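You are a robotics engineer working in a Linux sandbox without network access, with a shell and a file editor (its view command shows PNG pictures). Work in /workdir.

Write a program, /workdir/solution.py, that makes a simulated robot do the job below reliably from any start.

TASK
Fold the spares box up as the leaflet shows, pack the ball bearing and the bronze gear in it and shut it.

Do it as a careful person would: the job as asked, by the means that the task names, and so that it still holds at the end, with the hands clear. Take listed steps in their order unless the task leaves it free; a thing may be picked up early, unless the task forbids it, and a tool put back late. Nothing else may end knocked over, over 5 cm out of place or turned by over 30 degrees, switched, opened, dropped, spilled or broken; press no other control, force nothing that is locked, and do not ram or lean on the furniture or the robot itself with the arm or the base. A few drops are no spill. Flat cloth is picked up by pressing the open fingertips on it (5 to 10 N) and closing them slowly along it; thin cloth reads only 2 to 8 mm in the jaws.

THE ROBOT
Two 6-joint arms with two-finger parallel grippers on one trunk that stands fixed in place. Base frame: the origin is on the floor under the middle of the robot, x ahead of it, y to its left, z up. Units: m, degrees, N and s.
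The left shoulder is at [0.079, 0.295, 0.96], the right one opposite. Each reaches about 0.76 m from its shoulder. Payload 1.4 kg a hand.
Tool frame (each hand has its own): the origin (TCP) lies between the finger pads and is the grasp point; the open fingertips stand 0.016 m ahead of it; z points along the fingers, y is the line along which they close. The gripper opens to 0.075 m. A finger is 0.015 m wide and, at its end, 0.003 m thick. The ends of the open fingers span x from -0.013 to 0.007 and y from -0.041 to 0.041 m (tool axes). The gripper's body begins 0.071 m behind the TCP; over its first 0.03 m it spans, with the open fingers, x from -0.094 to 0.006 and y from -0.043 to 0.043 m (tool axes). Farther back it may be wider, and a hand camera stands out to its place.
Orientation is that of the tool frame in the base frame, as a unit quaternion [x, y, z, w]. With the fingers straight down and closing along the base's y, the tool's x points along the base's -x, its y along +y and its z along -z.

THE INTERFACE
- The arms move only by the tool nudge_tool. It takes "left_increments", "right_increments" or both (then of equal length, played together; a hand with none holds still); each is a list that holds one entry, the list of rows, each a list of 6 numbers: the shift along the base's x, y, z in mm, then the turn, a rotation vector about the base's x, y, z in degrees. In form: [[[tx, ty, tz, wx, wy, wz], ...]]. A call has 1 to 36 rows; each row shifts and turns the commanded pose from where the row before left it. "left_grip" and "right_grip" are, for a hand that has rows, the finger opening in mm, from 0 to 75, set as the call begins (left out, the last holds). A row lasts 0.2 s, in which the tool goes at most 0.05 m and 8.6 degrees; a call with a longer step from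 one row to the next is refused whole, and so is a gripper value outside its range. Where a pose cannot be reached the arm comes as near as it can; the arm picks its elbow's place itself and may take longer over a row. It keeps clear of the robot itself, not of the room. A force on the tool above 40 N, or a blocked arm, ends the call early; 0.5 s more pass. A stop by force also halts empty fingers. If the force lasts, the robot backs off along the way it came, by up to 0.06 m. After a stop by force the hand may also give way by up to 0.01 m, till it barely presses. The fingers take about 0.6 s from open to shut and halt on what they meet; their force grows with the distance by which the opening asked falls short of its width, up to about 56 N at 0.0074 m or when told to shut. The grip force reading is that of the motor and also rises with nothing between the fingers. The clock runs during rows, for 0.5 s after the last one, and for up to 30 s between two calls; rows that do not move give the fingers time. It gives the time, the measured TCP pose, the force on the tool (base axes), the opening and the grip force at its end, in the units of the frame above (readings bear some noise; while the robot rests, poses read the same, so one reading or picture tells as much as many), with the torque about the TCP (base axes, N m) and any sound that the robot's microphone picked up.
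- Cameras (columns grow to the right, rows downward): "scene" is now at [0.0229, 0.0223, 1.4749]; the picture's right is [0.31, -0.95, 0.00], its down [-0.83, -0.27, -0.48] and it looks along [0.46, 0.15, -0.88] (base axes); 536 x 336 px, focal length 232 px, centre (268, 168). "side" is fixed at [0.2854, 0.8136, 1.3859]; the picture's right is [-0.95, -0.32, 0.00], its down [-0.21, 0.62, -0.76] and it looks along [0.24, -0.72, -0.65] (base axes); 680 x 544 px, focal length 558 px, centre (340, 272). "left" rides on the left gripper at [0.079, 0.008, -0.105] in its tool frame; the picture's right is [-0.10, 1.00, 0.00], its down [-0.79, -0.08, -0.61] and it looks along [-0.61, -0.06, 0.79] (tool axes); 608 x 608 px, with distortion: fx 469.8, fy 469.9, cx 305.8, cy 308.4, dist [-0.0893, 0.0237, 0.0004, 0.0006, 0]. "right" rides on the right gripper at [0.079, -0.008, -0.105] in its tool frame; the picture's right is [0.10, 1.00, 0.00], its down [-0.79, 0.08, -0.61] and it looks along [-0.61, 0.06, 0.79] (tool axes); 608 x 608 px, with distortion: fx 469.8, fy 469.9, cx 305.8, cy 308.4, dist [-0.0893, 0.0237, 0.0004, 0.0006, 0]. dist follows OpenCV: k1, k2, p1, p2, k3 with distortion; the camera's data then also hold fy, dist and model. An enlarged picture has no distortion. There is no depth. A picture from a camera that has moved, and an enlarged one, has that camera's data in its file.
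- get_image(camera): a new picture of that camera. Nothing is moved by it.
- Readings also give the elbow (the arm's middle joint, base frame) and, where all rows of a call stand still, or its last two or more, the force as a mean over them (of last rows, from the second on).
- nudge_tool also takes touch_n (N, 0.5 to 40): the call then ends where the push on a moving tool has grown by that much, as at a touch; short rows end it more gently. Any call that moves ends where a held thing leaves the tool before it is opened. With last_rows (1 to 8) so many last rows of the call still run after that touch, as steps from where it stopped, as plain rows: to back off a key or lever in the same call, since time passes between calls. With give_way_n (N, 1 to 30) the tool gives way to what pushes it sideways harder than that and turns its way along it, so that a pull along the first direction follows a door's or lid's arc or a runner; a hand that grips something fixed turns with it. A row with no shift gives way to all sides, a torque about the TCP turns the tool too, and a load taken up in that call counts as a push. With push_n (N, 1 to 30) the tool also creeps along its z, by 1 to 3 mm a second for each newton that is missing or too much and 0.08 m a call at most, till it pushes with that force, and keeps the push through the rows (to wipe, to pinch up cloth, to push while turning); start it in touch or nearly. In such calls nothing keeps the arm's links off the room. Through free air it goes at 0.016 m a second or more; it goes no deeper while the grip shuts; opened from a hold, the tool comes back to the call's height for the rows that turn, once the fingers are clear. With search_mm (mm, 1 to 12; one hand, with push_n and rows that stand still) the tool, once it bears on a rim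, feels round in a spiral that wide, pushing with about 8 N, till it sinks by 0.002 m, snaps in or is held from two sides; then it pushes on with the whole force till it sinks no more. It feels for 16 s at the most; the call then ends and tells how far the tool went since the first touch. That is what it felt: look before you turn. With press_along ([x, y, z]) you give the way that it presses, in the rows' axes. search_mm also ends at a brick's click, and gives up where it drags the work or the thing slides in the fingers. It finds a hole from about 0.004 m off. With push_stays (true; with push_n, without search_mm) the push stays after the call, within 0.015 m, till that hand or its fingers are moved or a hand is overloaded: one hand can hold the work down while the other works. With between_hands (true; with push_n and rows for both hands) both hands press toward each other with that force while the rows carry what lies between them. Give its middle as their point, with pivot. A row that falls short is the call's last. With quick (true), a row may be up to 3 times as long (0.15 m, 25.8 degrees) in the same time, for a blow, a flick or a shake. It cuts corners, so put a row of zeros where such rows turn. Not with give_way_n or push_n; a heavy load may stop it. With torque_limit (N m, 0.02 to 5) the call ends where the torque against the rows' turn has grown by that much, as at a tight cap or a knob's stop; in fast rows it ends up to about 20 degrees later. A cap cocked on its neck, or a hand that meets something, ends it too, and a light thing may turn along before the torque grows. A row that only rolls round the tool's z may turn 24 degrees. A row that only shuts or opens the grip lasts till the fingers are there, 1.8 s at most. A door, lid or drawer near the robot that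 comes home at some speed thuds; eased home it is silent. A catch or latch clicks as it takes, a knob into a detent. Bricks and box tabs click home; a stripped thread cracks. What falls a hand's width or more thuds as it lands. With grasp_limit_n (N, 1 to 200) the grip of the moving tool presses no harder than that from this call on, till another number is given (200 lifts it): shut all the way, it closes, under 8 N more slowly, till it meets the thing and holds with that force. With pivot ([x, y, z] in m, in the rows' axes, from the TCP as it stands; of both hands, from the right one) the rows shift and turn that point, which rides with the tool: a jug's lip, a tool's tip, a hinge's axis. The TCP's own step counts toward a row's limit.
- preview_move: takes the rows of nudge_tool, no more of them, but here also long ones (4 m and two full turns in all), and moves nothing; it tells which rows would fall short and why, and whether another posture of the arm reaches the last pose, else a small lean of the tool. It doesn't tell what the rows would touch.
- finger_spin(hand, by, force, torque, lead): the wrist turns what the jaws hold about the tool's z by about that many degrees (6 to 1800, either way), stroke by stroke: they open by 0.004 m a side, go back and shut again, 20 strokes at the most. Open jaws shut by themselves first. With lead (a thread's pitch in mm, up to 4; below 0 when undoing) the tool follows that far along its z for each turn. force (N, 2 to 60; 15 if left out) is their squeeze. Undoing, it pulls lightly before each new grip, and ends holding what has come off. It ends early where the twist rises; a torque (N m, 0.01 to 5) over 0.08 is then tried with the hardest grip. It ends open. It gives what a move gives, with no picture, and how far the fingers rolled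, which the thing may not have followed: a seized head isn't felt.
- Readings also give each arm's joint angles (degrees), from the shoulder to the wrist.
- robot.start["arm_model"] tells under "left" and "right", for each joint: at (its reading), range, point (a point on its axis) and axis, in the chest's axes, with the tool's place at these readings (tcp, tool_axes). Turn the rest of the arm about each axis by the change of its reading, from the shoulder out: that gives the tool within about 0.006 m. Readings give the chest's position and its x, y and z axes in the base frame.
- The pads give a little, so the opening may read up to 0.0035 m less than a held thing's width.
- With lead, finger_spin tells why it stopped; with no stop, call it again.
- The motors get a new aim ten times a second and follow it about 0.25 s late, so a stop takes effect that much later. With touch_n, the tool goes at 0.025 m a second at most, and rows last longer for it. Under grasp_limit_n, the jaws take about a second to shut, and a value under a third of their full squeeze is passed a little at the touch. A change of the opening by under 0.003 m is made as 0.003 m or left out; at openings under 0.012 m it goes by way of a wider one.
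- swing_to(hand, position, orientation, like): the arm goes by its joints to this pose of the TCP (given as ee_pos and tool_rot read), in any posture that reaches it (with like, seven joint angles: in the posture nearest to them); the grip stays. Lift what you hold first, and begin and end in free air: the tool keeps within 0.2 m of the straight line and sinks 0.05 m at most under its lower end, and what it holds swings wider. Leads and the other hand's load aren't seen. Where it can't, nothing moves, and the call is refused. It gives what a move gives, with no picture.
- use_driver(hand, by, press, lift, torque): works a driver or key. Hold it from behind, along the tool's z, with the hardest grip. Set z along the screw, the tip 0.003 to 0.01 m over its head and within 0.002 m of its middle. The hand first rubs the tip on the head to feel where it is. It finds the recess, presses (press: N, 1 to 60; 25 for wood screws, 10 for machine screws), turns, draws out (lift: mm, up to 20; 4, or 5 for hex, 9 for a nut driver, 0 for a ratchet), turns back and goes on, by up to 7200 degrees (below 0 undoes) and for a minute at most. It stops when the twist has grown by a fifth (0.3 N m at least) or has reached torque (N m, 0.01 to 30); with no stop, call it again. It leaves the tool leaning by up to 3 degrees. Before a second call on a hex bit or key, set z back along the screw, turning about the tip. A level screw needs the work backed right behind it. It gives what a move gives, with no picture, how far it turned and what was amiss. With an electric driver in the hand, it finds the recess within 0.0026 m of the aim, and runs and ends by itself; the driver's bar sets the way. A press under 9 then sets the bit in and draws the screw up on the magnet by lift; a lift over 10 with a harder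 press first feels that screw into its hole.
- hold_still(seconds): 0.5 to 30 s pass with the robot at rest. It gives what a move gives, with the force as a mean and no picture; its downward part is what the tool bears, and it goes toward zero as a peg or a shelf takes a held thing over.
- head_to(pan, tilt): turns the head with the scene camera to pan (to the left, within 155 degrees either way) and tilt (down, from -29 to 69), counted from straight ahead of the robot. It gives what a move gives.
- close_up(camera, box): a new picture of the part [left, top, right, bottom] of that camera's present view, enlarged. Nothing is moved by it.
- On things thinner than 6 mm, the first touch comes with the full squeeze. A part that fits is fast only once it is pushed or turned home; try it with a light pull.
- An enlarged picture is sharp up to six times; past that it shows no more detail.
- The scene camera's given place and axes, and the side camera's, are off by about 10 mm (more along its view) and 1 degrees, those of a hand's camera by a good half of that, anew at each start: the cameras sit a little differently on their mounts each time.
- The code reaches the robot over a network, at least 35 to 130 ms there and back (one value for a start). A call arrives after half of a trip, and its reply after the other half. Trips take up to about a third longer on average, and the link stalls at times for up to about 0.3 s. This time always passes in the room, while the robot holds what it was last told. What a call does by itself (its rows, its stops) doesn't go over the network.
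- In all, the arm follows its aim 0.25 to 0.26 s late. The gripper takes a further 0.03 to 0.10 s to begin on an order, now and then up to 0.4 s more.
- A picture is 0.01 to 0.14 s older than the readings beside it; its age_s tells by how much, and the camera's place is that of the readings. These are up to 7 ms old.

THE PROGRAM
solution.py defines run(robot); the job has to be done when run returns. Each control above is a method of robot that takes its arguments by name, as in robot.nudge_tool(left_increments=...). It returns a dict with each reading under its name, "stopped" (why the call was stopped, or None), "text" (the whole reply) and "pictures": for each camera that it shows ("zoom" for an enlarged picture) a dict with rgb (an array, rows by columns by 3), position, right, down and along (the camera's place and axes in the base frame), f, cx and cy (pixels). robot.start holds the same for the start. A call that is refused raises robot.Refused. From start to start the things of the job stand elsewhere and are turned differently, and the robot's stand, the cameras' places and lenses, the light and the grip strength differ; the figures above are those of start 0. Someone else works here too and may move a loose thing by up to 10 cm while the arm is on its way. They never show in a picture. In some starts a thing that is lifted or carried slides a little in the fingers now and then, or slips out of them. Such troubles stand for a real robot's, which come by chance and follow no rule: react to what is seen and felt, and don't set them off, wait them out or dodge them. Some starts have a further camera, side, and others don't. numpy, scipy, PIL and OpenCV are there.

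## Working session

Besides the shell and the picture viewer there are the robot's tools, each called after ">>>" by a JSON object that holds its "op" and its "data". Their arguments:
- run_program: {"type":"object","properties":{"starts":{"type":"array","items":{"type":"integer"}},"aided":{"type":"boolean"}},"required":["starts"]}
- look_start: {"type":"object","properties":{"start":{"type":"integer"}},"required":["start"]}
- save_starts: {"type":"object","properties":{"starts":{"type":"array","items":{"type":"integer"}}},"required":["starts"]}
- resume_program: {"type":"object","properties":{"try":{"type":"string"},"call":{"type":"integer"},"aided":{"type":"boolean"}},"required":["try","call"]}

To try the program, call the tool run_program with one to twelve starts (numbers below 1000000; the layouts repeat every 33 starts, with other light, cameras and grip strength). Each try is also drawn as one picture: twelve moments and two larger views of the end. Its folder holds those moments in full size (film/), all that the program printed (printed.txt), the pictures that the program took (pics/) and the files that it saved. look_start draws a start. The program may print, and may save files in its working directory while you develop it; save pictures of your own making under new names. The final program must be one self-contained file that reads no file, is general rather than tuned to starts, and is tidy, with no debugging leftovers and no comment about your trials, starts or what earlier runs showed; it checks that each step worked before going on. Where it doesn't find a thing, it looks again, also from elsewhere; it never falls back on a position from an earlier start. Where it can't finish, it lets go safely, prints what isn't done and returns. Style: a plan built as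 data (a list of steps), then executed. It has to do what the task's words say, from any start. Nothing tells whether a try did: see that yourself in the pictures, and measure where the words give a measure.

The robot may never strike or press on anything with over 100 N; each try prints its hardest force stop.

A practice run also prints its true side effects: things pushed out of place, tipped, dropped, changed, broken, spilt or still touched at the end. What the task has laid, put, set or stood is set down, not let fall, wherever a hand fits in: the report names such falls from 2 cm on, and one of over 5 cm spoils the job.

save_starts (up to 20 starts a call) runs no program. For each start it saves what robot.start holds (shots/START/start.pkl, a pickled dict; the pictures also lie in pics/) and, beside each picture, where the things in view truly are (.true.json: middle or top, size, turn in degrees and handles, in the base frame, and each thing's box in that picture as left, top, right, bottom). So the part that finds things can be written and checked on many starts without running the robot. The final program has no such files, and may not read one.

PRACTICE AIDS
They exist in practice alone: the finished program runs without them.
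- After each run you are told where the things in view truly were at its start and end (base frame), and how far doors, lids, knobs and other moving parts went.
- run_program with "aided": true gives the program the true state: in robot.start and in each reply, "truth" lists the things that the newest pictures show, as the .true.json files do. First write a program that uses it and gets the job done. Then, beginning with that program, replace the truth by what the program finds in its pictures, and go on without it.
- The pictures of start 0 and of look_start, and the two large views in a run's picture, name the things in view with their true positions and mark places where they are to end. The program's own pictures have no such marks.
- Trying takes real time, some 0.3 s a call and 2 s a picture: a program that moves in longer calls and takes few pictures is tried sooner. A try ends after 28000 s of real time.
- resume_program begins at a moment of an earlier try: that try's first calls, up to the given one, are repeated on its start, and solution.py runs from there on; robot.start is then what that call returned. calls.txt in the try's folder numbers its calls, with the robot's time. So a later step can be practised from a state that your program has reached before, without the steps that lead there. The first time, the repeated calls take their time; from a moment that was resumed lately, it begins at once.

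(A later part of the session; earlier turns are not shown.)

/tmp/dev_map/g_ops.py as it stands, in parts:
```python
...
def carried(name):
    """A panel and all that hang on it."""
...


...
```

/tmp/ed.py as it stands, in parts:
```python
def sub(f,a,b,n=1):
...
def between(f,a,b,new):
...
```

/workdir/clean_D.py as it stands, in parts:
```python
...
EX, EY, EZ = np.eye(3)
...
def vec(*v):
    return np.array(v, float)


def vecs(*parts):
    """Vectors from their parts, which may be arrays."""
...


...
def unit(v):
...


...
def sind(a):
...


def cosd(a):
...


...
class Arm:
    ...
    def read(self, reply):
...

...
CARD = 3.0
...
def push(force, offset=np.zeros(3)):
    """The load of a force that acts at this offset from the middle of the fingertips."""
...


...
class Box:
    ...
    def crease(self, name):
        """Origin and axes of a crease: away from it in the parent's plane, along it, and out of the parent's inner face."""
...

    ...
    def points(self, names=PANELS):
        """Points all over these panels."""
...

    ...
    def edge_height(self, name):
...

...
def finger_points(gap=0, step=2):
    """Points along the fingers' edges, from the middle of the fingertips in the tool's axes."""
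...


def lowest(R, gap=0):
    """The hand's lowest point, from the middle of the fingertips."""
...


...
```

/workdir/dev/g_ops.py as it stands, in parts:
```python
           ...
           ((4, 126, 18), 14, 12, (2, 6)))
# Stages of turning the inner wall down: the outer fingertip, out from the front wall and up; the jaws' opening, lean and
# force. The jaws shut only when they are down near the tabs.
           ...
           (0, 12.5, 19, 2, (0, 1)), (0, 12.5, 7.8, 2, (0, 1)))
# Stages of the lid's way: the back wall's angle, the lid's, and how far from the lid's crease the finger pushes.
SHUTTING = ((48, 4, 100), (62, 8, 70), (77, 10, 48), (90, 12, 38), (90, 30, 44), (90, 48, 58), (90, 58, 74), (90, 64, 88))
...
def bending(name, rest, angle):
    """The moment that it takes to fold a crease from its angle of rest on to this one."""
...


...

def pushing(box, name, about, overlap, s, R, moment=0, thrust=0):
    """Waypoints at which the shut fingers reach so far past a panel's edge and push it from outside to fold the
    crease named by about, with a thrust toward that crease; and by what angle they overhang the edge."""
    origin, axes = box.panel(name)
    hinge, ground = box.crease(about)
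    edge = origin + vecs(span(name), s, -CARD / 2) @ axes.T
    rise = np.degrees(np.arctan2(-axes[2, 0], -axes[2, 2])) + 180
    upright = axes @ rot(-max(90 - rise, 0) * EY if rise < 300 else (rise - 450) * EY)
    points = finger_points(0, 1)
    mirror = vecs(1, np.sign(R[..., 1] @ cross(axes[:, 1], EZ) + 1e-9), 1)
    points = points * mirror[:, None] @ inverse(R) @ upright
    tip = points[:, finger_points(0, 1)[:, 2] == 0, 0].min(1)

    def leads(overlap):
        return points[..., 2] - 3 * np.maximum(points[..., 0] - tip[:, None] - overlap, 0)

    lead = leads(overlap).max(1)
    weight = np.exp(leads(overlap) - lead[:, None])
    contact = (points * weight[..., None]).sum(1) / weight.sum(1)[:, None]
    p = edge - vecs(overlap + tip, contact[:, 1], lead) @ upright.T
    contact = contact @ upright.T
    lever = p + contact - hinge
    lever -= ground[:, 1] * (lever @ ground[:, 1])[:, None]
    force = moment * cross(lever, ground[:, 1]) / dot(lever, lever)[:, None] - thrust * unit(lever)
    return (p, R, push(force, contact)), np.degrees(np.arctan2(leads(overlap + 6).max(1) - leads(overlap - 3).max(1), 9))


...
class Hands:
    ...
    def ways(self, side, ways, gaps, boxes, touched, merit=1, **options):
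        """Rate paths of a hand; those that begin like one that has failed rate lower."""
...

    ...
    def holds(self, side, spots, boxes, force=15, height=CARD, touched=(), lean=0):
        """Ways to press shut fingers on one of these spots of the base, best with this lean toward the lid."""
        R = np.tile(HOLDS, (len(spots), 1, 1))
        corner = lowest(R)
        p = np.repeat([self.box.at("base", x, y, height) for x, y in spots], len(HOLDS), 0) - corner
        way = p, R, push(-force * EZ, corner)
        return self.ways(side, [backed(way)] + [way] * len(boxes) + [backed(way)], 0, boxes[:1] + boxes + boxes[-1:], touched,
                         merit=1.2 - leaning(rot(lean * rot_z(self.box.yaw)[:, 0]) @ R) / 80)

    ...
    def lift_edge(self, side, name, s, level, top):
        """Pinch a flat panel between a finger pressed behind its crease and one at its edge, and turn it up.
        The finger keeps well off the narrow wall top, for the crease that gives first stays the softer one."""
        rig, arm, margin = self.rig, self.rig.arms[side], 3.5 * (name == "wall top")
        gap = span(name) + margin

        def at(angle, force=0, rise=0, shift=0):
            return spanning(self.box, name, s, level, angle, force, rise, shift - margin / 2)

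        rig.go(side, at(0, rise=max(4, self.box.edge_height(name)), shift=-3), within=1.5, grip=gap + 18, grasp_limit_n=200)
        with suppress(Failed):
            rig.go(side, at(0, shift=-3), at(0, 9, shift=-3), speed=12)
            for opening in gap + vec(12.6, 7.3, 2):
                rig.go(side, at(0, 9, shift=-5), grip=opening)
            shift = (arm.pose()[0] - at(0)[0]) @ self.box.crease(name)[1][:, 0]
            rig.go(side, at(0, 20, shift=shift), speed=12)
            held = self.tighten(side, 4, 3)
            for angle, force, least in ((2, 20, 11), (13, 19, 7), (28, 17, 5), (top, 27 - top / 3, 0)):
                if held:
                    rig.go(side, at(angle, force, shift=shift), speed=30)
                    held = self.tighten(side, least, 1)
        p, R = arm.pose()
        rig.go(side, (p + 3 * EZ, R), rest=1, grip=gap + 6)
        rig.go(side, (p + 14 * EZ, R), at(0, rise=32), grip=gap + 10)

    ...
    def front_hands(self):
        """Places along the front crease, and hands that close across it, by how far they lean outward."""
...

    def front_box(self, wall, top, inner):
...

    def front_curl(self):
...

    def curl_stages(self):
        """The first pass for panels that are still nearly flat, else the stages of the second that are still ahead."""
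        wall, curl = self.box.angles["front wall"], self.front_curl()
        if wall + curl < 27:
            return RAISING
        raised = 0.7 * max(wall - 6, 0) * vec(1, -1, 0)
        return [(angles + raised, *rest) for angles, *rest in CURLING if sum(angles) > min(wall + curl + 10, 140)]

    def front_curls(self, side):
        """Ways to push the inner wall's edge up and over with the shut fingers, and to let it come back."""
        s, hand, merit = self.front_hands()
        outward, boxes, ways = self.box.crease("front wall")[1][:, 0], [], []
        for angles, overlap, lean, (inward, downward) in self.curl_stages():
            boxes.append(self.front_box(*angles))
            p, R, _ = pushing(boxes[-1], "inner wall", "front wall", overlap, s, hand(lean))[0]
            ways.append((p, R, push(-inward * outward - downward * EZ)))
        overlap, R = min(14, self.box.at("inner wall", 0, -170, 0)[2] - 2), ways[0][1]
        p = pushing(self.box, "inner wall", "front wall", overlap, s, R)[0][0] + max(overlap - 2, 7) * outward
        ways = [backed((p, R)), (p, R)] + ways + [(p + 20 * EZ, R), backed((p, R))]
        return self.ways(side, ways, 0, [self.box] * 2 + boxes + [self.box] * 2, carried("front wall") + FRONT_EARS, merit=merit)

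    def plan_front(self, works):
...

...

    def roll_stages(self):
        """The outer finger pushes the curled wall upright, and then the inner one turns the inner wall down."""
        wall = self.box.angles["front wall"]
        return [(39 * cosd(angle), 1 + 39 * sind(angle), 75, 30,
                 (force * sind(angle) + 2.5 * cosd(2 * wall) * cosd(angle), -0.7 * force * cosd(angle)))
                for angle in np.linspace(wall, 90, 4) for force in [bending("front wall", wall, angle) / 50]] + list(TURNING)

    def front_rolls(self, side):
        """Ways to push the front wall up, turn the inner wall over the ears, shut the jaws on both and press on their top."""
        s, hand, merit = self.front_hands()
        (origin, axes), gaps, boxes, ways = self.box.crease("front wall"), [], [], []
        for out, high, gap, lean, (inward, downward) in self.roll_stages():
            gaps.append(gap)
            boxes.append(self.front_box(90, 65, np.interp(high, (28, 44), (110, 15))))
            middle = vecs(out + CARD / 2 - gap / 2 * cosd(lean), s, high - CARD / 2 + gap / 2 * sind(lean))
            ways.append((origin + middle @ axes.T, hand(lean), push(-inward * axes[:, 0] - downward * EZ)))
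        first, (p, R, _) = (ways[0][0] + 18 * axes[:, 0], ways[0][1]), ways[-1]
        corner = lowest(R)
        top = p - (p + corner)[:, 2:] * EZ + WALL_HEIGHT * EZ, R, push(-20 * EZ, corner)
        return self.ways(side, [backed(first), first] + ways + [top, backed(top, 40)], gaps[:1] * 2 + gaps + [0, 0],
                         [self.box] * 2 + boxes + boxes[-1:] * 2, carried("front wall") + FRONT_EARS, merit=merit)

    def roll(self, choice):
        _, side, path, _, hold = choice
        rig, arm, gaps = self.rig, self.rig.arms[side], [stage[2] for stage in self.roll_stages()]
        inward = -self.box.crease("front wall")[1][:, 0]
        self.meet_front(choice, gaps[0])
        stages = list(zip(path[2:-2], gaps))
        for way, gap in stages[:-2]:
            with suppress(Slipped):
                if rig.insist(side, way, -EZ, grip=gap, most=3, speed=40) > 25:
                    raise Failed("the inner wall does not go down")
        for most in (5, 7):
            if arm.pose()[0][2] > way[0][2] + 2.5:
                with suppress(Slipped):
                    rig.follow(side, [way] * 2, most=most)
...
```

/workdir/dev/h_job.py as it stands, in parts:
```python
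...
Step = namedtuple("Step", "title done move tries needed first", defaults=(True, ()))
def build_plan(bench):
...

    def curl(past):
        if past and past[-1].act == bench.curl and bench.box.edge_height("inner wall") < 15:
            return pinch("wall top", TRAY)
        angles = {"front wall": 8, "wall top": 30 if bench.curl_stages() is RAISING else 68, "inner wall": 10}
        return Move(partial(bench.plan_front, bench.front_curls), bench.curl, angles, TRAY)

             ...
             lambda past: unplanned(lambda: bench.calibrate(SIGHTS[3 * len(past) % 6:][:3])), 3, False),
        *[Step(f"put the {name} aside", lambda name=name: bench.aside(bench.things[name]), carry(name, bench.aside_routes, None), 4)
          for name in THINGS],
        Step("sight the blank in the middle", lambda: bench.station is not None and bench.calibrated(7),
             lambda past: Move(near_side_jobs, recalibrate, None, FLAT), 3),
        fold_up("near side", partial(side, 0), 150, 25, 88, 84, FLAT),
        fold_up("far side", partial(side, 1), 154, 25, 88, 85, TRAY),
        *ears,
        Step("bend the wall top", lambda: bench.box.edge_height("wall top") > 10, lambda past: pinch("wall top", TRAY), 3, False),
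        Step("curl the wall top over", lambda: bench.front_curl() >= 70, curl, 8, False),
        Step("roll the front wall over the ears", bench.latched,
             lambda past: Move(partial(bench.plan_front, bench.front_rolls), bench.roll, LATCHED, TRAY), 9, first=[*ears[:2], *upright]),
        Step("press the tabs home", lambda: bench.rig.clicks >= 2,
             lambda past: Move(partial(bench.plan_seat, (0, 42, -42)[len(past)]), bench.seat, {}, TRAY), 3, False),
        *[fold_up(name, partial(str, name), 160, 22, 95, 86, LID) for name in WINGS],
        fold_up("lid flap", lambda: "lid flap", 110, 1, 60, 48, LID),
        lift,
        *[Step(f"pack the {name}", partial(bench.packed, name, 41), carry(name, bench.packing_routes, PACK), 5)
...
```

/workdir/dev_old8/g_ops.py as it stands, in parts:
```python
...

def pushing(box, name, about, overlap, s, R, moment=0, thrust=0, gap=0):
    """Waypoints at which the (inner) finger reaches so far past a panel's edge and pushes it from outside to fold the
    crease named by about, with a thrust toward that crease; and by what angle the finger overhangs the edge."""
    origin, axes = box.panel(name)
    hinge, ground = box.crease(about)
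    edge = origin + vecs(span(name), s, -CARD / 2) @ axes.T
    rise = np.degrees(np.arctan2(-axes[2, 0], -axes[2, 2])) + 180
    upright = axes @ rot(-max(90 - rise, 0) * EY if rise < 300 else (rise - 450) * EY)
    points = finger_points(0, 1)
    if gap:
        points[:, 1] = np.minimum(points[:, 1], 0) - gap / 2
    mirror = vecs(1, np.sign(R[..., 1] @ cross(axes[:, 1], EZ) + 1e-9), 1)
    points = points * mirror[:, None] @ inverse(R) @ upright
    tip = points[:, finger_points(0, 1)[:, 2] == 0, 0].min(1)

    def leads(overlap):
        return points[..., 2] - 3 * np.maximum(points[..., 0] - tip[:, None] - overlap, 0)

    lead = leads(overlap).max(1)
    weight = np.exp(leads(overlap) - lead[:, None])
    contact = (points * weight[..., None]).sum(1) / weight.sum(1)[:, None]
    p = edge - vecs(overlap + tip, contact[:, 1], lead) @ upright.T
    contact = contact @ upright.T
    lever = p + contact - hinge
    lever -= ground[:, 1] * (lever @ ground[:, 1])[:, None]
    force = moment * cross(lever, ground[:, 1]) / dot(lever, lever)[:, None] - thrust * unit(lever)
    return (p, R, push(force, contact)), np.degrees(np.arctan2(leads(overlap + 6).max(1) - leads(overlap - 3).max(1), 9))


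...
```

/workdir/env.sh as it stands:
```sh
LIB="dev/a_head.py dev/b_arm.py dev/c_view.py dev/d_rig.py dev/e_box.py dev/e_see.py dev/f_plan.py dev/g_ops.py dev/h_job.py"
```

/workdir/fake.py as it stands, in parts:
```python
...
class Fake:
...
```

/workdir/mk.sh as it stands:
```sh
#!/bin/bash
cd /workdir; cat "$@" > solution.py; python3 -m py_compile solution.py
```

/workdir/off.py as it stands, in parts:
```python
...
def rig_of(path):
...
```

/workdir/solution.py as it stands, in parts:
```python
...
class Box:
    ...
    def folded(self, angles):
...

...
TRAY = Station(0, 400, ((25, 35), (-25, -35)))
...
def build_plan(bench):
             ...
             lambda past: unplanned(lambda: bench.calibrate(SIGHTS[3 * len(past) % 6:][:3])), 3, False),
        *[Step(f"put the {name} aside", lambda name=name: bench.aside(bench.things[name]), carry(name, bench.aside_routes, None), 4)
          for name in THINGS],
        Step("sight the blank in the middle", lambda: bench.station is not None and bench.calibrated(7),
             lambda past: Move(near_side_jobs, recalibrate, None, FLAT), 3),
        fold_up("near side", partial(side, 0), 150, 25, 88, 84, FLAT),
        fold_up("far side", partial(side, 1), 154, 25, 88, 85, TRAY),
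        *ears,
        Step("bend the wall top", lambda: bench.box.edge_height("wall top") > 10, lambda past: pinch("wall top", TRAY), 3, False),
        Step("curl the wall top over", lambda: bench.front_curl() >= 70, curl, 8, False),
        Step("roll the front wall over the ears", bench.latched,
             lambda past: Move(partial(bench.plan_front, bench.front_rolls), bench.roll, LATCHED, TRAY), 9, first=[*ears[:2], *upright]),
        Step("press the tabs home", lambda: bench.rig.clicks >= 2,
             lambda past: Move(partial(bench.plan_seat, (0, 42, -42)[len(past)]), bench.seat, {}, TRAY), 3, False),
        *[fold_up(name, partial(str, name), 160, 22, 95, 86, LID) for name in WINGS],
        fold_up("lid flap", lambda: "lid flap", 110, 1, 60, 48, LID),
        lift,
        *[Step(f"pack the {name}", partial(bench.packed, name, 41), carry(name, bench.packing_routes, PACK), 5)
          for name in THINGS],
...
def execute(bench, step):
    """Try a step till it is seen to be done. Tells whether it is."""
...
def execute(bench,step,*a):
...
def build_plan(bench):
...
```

```bash
cd /workdir; cp -r dev dev_old9; python3 - <<'EOF'
exec(open('/workdir/ed.py').read())
sub('g_ops.py','''def pushing(box, name, about, overlap, s, R, moment=0, thrust=0):
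    """Waypoints at which the shut fingers reach so far past''','''def pushing(box, name, about, overlap, s, R, moment=0, thrust=0, gap=0):
    """Waypoints at which the (inner) finger reaches so far past''')
sub('g_ops.py','''a panel's edge and push it from outside to fold the
    crease named by about, with a thrust toward that crease; and by what angle they overhang the edge."""''','''a panel's edge and pushes it from outside to fold the
    crease named by about, with a thrust toward that crease; and by what angle the finger overhangs the edge."""''')
sub('g_ops.py','''    points = finger_points(0, 1)
    mirror''','''    points = finger_points(0, 1)
    if gap:
        points[:, 1] = np.minimum(points[:, 1], 0) - gap / 2
    mirror''')
between('g_ops.py','# Stages of turning the inner wall down','# Stages of the lid','''CURLED = 70                            # bend of the wall top and the inner wall together at which the jaws span the wall
# The same stages for standing up a wall that would not curl, with the jaws' opening before the lean. The bends are added
# to those that the wall has.
ERECTING = (((36, 12, 15), 15, 0, 17, (2.3, 0)), ((54, 12, 15), 19, 20, 15, (2.2, 0)), ((74, 10, 14), 23, 42, 17, (1.8, 0.3)),
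            ((90, 12, 15), 24, 42, 19, (2.2, 1.3)))
# Stages of turning the inner wall down: the outer fingertip, out from the front wall and up; the jaws' opening, lean and
# force. A curled wall is first drawn in, any other is first hooked over. The jaws shut only when they are near the tabs.
DRAWING = ((0, 40, 55, 30, (4, 0)), (0, 40, 37, 30, (4, 1)), (0, 37, 34, 20, (3, 3)))
HOOKING = ((30, 44, 48, 22, (2, 2.5)), (25, 35, 48, 22, (2, 3.5)), (8, 34, 42, 19, (3, 5)))
TURNING = ((1.5, 32, 36, 12, (2, 7)), (0, 28, 32, 7, (1, 8)), (0, 22, 28, 4, (0.5, 8)), (0, 17, 26, 3, (0, 7)),
           (0, 12.5, 26, 2, (0, 5)), (0, 12.5, 19, 2, (0, 1)), (0, 12.5, 7.8, 2, (0, 1)))
''')
between('g_ops.py','    def roll_stages(self):','        corner = lowest(R)\n        top =','''    def roll_stages(self):
        """The stages of pushing the edge and of turning the inner wall that are ahead. A curled wall needs none of the
        former: the outer finger pushes it upright."""
        wall, top, inner = [self.box.angles[name] for name in carried("front wall")]
        if top + inner >= CURLED:
            righting = [(39 * cosd(angle), 1 + 39 * sind(angle), 75, 30,
                         (force * sind(angle) + 2.5 * cosd(2 * wall) * cosd(angle), -0.7 * force * cosd(angle)))
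                        for angle in np.linspace(wall, 90, 4) for force in [bending("front wall", wall, angle) / 50]]
            return [], [*righting, *DRAWING, *TURNING]
        bends = vec(0, top, max(inner, 10 - top)) * 45 / max(top + inner, 45)
        return [(bends + angles, *rest) for angles, *rest in (ERECTING[:-1] if top + inner > 35 else ERECTING)
                if angles[0] > wall + 6], [*HOOKING, *TURNING]

    def roll_gaps(self):
        return [stage[2] for stages in self.roll_stages() for stage in stages]

    def front_rolls(self, side):
        """Ways to push the front wall up, turn the inner wall over the ears, shut the jaws on both and press on their top."""
        s, hand, merit = self.front_hands()
        origin, axes = self.box.crease("front wall")
        (erecting, turning), gaps, boxes, ways = self.roll_stages(), self.roll_gaps(), [], []
        for angles, overlap, gap, lean, (inward, downward) in erecting:
            boxes.append(self.front_box(*angles))
            p, R, _ = pushing(boxes[-1], "inner wall", "front wall", overlap, s, hand(lean), gap=gap)[0]
            ways.append((p, R, push(-inward * axes[:, 0] - downward * EZ)))
        for out, high, gap, lean, (inward, downward) in turning:
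            boxes.append(self.front_box(90, 65, np.interp(high, (28, 44), (110, 15))))
            middle = vecs(out + CARD / 2 - gap / 2 * cosd(lean), s, high - CARD / 2 + gap / 2 * sind(lean))
            ways.append((origin + middle @ axes.T, hand(lean), push(-inward * axes[:, 0] - downward * EZ)))
        p, R, _ = ways[0]
        if erecting:
            p = pushing(self.box, "inner wall", "front wall", self.front_overlap(), s, R, gap=gaps[0])[0][0]
        first = p + (7 * unit(axes[:, 0] + (gaps[0] > 0) * EZ) if erecting else 18 * axes[:, 0]), R
        p, R, _ = ways[-1]
''')
sub('g_ops.py','self.rig.arms[side], [stage[2] for stage in self.roll_stages()]','self.rig.arms[side], self.roll_gaps()')
sub('g_ops.py','''overlap, R = min(14, self.box.at("inner wall", 0, -170, 0)[2] - 2), ways[0][1]''','''overlap, R = self.front_overlap(), ways[0][1]''')
sub('g_ops.py','''    def curl_stages(self):''','''    def front_overlap(self):
        """How far a finger can reach down past the inner wall's edge."""
        return min(14, self.box.at("inner wall", 0, -170, 0)[2] - 2)

    def curl_stages(self):''')
sub('g_ops.py','3.5 * (name == "wall top")','5 * (name == "wall top")')
sub('h_job.py','bench.box.edge_height("wall top") > 10,','bench.box.edge_height("wall top") > 5,')
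sub('h_job.py','''Step("curl the wall top over", lambda: bench.front_curl() >= 70, curl, 8, False),''','''Step("curl the wall top over", curled, curl, 10, False),''')
sub('h_job.py','''    def curl(past):''','''    def curled():
        """Curling is over when the panels stay bent, or when the whole wall has begun to rise instead."""
        return bench.front_curl() >= CURLED or angle("front wall") > max(25, bench.front_curl() - 15)

    def curl(past):''')
EOF
sed -n 1,30p dev/g_ops.py; grep -n -A8 "def roll_gaps" dev/g_ops.py | head -3; grep -n -B3 -A5 "corner = lowest(R)" dev/g_ops.py | tail -12; cat ed.py off.py fk.py; head -c 2500 fake.py; sed -n '/> roll/,/> roll/p' runs/097_start20/log.txt | sed -E 's/ r\[[^]]*\]//; s/RS [0-9-]* LS [0-9-]* //; s/R[BF]E [^ ]* //g; s/L[BF]E [^ ]* //g' | cut -c1-135 | head -12
```

```text
# ---------------------------------------------------------------- paths on the card

SPRING = 0.54                          # share of its deepest fold that a crease keeps
LOW_FOLD = 62                          # a panel that seems to be folded by less may in truth lie much lower
MOMENT = 1.4                           # N mm that a crease resists with, per mm of its length
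DRAG = 11                              # N with which the card is pressed to slide it
# Stages of pushing the front panels by their edge: the angles of the wall, its top and the inner wall; how far the finger
# reaches past the edge; the hand's outward lean; the force inward and downward. The first pass breaks the creases in. The
# second folds the wall top far over, after which the inner wall's own spring drives its tabs down into the slots.
RAISING = (((9, 18, 15), 9, 22, (2.8, -1)), ((21, 19, 16), 12, 20, (2.8, -0.5)), ((36, 20, 17), 15, 17, (2.3, 0)),
           ((54, 20, 17), 19, 15, (2.2, 0)))
CURLING = (((12, 48, 15), 16, 18, (3.5, 0)), ((12, 72, 16), 17, 15, (5, 2)), ((8, 100, 17), 14, 12, (4, 4.5)),
           ((4, 126, 18), 14, 12, (2, 6)))
CURLED = 70                            # bend of the wall top and the inner wall together at which the jaws span the wall
# The same stages for standing up a wall that would not curl, with the jaws' opening before the lean. The bends are added
# to those that the wall has.
ERECTING = (((36, 12, 15), 15, 0, 17, (2.3, 0)), ((54, 12, 15), 19, 20, 15, (2.2, 0)), ((74, 10, 14), 23, 42, 17, (1.8, 0.3)),
            ((90, 12, 15), 24, 42, 19, (2.2, 1.3)))
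# Stages of turning the inner wall down: the outer fingertip, out from the front wall and up; the jaws' opening, lean and
# force. A curled wall is first drawn in, any other is first hooked over. The jaws shut only when they are near the tabs.
DRAWING = ((0, 40, 55, 30, (4, 0)), (0, 40, 37, 30, (4, 1)), (0, 37, 34, 20, (3, 3)))
HOOKING = ((30, 44, 48, 22, (2, 2.5)), (25, 35, 48, 22, (2, 3.5)), (8, 34, 42, 19, (3, 5)))
TURNING = ((1.5, 32, 36, 12, (2, 7)), (0, 28, 32, 7, (1, 8)), (0, 22, 28, 4, (0.5, 8)), (0, 17, 26, 3, (0, 7)),
           (0, 12.5, 26, 2, (0, 5)), (0, 12.5, 19, 2, (0, 1)), (0, 12.5, 7.8, 2, (0, 1)))
# Stages of the lid's way: the back wall's angle, the lid's, and how far from the lid's crease the finger pushes.
SHUTTING = ((48, 4, 100), (62, 8, 70), (77, 10, 48), (90, 12, 38), (90, 30, 44), (90, 48, 58), (90, 58, 74), (90, 64, 88))
WALL_HEIGHT = 49.5
TUCK_GAP = 41                          # opening of the jaws that straddle the crease of the lid's flap
PAD = vec(-3, 0, -9)                   # where the pads hold a thing, from the middle of the fingertips
LEG_PARTS = 7                          # places at which each straight leg of a carried thing's way is checked
534:    def roll_gaps(self):
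535-        return [stage[2] for stages in self.roll_stages() for stage in stages]
536-
224-                         merit=1.2 - leaning(rot(lean * rot_z(self.box.yaw)[:, 0]) @ R) / 80)
225-
--
552-            p = pushing(self.box, "inner wall", "front wall", self.front_overlap(), s, R, gap=gaps[0])[0][0]
553-        first = p + (7 * unit(axes[:, 0] + (gaps[0] > 0) * EZ) if erecting else 18 * axes[:, 0]), R
554-        p, R, _ = ways[-1]
555:        corner = lowest(R)
556-        top = p - (p + corner)[:, 2:] * EZ + WALL_HEIGHT * EZ, R, push(-20 * EZ, corner)
557-        return self.ways(side, [backed(first), first] + ways + [top, backed(top, 40)], gaps[:1] * 2 + gaps + [0, 0],
558-                         [self.box] * 2 + boxes + boxes[-1:] * 2, carried("front wall") + FRONT_EARS, merit=merit)
559-
560-    def roll(self, choice):
def sub(f,a,b,n=1):
    s=open('/workdir/dev/'+f).read(); assert s.count(a)>=1,(f,a); assert n!=1 or s.count(a)==1,(f,a,s.count(a)); open('/workdir/dev/'+f,'w').write(s.replace(a,b))
def between(f,a,b,new):
    s=open('/workdir/dev/'+f).read(); assert s.count(a)==1,(f,a,s.count(a)); i=s.index(a); j=s.index(b,i+1) if b else len(s); open('/workdir/dev/'+f,'w').write(s[:i]+new+s[j:])
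"""offline: load a saved rig for IK checks"""
import sys,os
os.chdir('/tmp')
src=''.join(open('/workdir/'+f).read() for f in open('/workdir/env.sh').read().split('"')[1].split())
exec(src)
class Dummy:
    start={'text':''}
def rig_of(path):
    return load('/workdir/runs/'+path+'.pkl',Dummy())[0]
def desc(path):
    p,R,_=path[len(path)//2]; z=-R[:,2]
    return 'hd%4.0f lean%3.0f az%4.0f'%(np.degrees(np.arctan2(-R[1,0],-R[0,0])),leaning(R),np.degrees(np.arctan2(z[1],z[0])))
exec(open('/workdir/dev/x_dbg.py').read())
"""planning-only dry run from a k-file: python3 fk.py kfile step"""
import sys; args=sys.argv[1:]; sys.argv=['x']
__name__='fk'; exec(open('/workdir/fake.py').read())
for f in args[1:]:
    B,_=rig_of(f); B.rig.robot=Fake(0); B.station=LID; t=time.time(); plan=build_plan(B)
    print('\n',f,B.box.centre,B.box.yaw,B.table.front,B.things)
    for step in plan[[s.title for s in plan].index(args[0]):]:
        _t=Bench.take
        def tk(s,name,sees,c,_t=_t): print('take:%.2f'%c.score,desc(c.path),end=' '); _t(s,name,sees,c)
        Bench.take=tk
        ok=execute(B,step); Bench.take=_t
        if not ok and step.needed: print('\nNOT DONE',step.title,B.box.centre,B.box.yaw,B.things); break
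    print('\ncpu %.0f'%(time.time()-t))
"""planning-only dry run: python3 fake.py start..."""
import os,sys; os.environ['OMP_NUM_THREADS']='1'; os.environ['OPENBLAS_NUM_THREADS']='1'
exec(open('/workdir/off.py').read())
import json
def log(*a): print(*a,flush=True)
class Fake:
    n=0; clock=0; T={}
    Refused=KeyError
    def __init__(s,n): s.start=pickle.load(open(f'/workdir/shots/{n}/start.pkl','rb'))
def send(s,commands,grips=None,**o):
    for side,g in (grips or {}).items(): s.arms[side].opening=g; s.arms[side].gap=g if g else 53 if s.holding else 0; s.arms[side].squeeze=10
    for side,c in commands.items(): a=s.arms[side]; a.command=c[-1]; a.q=a.wanted.copy()
    s.robot.n+=1; s.robot.clock+=0.5+0.2*len(c)
Rig.send=send; Rig.holding=False; Rig.settle=lambda *a,**k:None; Rig.hand_view=lambda *a:None
def wait(s,t): s.robot.clock+=t
Rig.wait=wait
def survey(s,pan):
    import glob
    T=[t for f in glob.glob(f'/workdir/shots/{N}/pics/*.true.json') for t in (lambda j: j if isinstance(j,list) else j['things'])(json.load(open(f)))]
    c,yaw=truth_flat(T); s.box=Box(c,yaw); T={t['name']:t for t in T}
    s.things={n:to_world(T[n]['centre'])*[1,1,0] for n in THINGS if n in T}
    for n in THINGS: s.things.setdefault(n,vec(400+100*len(s.things),-380,0))
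    v=View(s.rig.robot.start['pictures']['scene']); s.table=Table.__new__(Table)
    tp=[t for k,t in T.items() if 'table' in k or 'bench' in k]
    s.table.front=FRONT.get(N,280); s.table.end=-480; cells=Table.LOW+10*np.stack(np.indices((100,140,50)),-1); x,y,z=np.moveaxis(cells,-1,0)
    filled=(x<175)&(z<145)|(x>800)|(y<-480)
    s.table.distances=10*(ndimage.distance_transform_edt(~filled)-0.5); s.park()
    log('START',N,s.box.centre,'%.0f'%yaw,s.things)
FRONT={}
Bench.survey=survey
def look(s,e): s.box=e
Bench.look=look; Bench.find_things=lambda s:None; Bench.locate_head=lambda s:True
def calibrate(s,poses):
    for a in s.rig.arms.values(): a.sightings+=[0]*len(poses); a.tips_seen=(1,)
Bench.calibrate=calibrate; Bench.sees=lambda s,name,*a: True
_take=Bench.take
def take(s,name,sees,c):
    s.rig.holding=True; _take(s,name,sees,c); s.rig.holding=False; p,R,_=c.path[-2]; s.things[name]=(p+R@PAD)*[1,1,0]
Bench.take=take
_slide=Bench.slide
def slide(s,c): _slide(s,c)
def look(s,e):
    s.relocate(e)
Bench.look=look
_roll=Bench.roll
def roll(s,c): _roll(s,c); s.rig.clicks=2
Bench.roll=roll
def fn_name(f):
    a=''
    while hasattr(f,'func'): a=' '.join(SHORT.get(x,str(x)) for x in f.args if isinstance(x,(str,int,float))); f=f.func
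    return 241  450 w 568   > roll  0.97 R hd  -1 lean 12 az -91 | hd  -0 lean 24 az  90
     f0247 s R p[   9.6 -101.7   29.3] e[-0.4  0.6  0.4] F[-0.  3. -5.] g75.1 s0 FW 0 TOP 80 IW 1
     f0249 s R p[   9.4 -102.2   22.7] e[-0.6  0.1 -1.1] F[ 0. -0. -1.] g75.1 s0 FW 0 TOP 80 IW 1
     f0252 f R p[ 10.6 -87.7  23.4] e[ 0.6 -3.4 -0.4] F[ 0.  6. -4.] g75.1 s0 FW -0 TOP 80 IW 1
     f0254 f R p[ 10.9 -72.   48.8] e[0.9 5.8 7.2] F[-0.  5.  3.] g75.1 s0 FW 10 TOP 122 IW 4
     f0256 f R p[  9.9 -63.5  55.2] e[-0.1 14.3 13.6] F[1. 3. 0.] g75.1 s0 FW 8 TOP 126 IW 4
     f0258 f R p[ 10.  -63.9  54.8] e[ 0.  13.9 13.2] F[ 1.  2. -1.] g75.1 s0 FW 8 TOP 126 IW 4
     f0260 f R p[  9.2 -56.5  56.8] e[-0.8  7.3  2.6] F[ 0.  2. -1.] g75.1 s0 FW 7 TOP 130 IW 5
     f0262 f R p[ 10.6 -44.6  57.2] e[ 0.6  1.  -1.6] F[ 0.  3. -4.] g75.1 s0 FW 8 TOP 134 IW 6
     f0264 f R p[ 10.7 -50.9  51.9] e[ 0.7  3.3 -1.9] F[0. 0. 1.] g55.1 s0 FW 4 TOP 80 IW 1
     f0266 f R p[  9.5 -61.4  45.7] e[-0.5  0.6 -3.5] F[0. 0. 1.] g37.1 s0 FW 4 TOP 80 IW 1
     f0268 f R p[  8.5 -66.3  37.2] e[-1.5 -4.2 -5.6] F[-1. -0. -2.] g34.0 s0 FW 4 TOP 80 IW 1
```

```bash
cd /workdir; python3 - <<'EOF'
exec(open('/workdir/ed.py').read())
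sub('g_ops.py','force * sind(angle) + 2.5 * cosd(2 * wall)','force * sind(angle) + 4 * cosd(2 * wall)')
EOF
cat > chk.py <<'EOF'
import sys,glob; sys.argv=['x']
__name__='fk'; exec(open('/workdir/fake.py').read())
f=sorted(glob.glob('/workdir/runs/096_start21/k05*.pkl'))[0][14:-4]
B,_=rig_of(f); B.rig.robot=Fake(0); B.station=TRAY; b0=B.box; print(f,b0.centre,b0.yaw)
for st in ((31,26,8),(0,70,10),(75,20,10),(10,55,5),(0,3,0)):
    B.box=b0.folded(dict(zip(carried('front wall'),st))); B.shunned=[]; t=time.time()
    c=B.plan_front(B.front_rolls); B.roll(c); print(st,'%.2f'%c.score,len(c.path),B.roll_gaps(),'%.1f'%(time.time()-t),flush=True)
plan=build_plan(B); T=[s.title for s in plan]
for step in plan[T.index('bend the wall top'):T.index('press the tabs home')]: print(step.title,execute(B,step),flush=True)
EOF
timeout 40 python3 chk.py 2>&1 | tail -20 | cut -c1-250; . ./env.sh; ./mk.sh $LIB; python3 - <<'EOF'
import ast,re
s=open('/workdir/solution.py').read(); t=ast.parse(s)
names=[a.asname or a.name for n in t.body if isinstance(n,(ast.Import,ast.ImportFrom)) for a in n.names]
names+=[n.name for n in ast.walk(t) if isinstance(n,(ast.FunctionDef,ast.ClassDef))]+[x.id for n in t.body if isinstance(n,ast.Assign) for y in n.targets for x in ast.walk(y) if isinstance(x,ast.Name)]
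print('unused',[n for n in names if len(re.findall(r'\b'+n+r'\b',s))<2], len(s.splitlines()), re.findall(r'open\(|pickle|truth|imwrite',s))
EOF
```

```text
096_start21/k0518 [404.9 -35.3   0. ] 335.4
(31, 26, 8) 0.98 17 [20, 42, 42, 48, 48, 42, 36, 32, 28, 26, 26, 19, 7.8] 0.7
(0, 70, 10) 0.93 18 [75, 75, 75, 75, 55, 37, 34, 36, 32, 28, 26, 26, 19, 7.8] 0.7
(75, 20, 10) 1.02 15 [42, 48, 48, 42, 36, 32, 28, 26, 26, 19, 7.8] 0.6
(10, 55, 5) 0.98 17 [0, 20, 42, 48, 48, 42, 36, 32, 28, 26, 26, 19, 7.8] 0.7
(0, 3, 0) 0.98 18 [0, 20, 42, 42, 48, 48, 42, 36, 32, 28, 26, 26, 19, 7.8] 0.6
pinch_TOP:0.75R bend the wall top True
curl:1.17R curl:1.17R curl the wall top over True
roll:0.93R roll the front wall over the ears True
unused ['EX'] 2299 ['truth']
```

```bash
cd /workdir; sed -i 's/may in truth lie much lower/may really lie much lower/' dev/g_ops.py; grep -n "\bEX\b" dev/[a-h]_*.py; . ./env.sh; ./mk.sh $LIB; cp solution.py clean_E.py; tail -4 solution.py | cut -c1-150; head -22 solution.py
```

```text
dev/a_head.py:16:EX, EY, EZ = np.eye(3)
        print("Trouble:", trouble)
        with suppress(Failed, robot.Refused):
            bench.withdraw()
    print("Not done: " + "; ".join(step.title for step in plan) if plan else "The box is folded, packed and shut.")
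from collections import namedtuple
from contextlib import suppress
from functools import cached_property, partial
from itertools import islice, product, takewhile

import numpy as np
import cv2
from scipy import ndimage
from scipy.interpolate import interp1d
from scipy.optimize import least_squares
from scipy.spatial import ConvexHull, cKDTree
from scipy.spatial.transform import Rotation

# Lengths are in mm and angles in degrees. The world frame is the base frame with z = 0 on the table.
TABLE = 740.0
EX, EY, EZ = np.eye(3)
HANDS = ("left", "right")


class Failed(Exception):
    """A step could not be done."""
```

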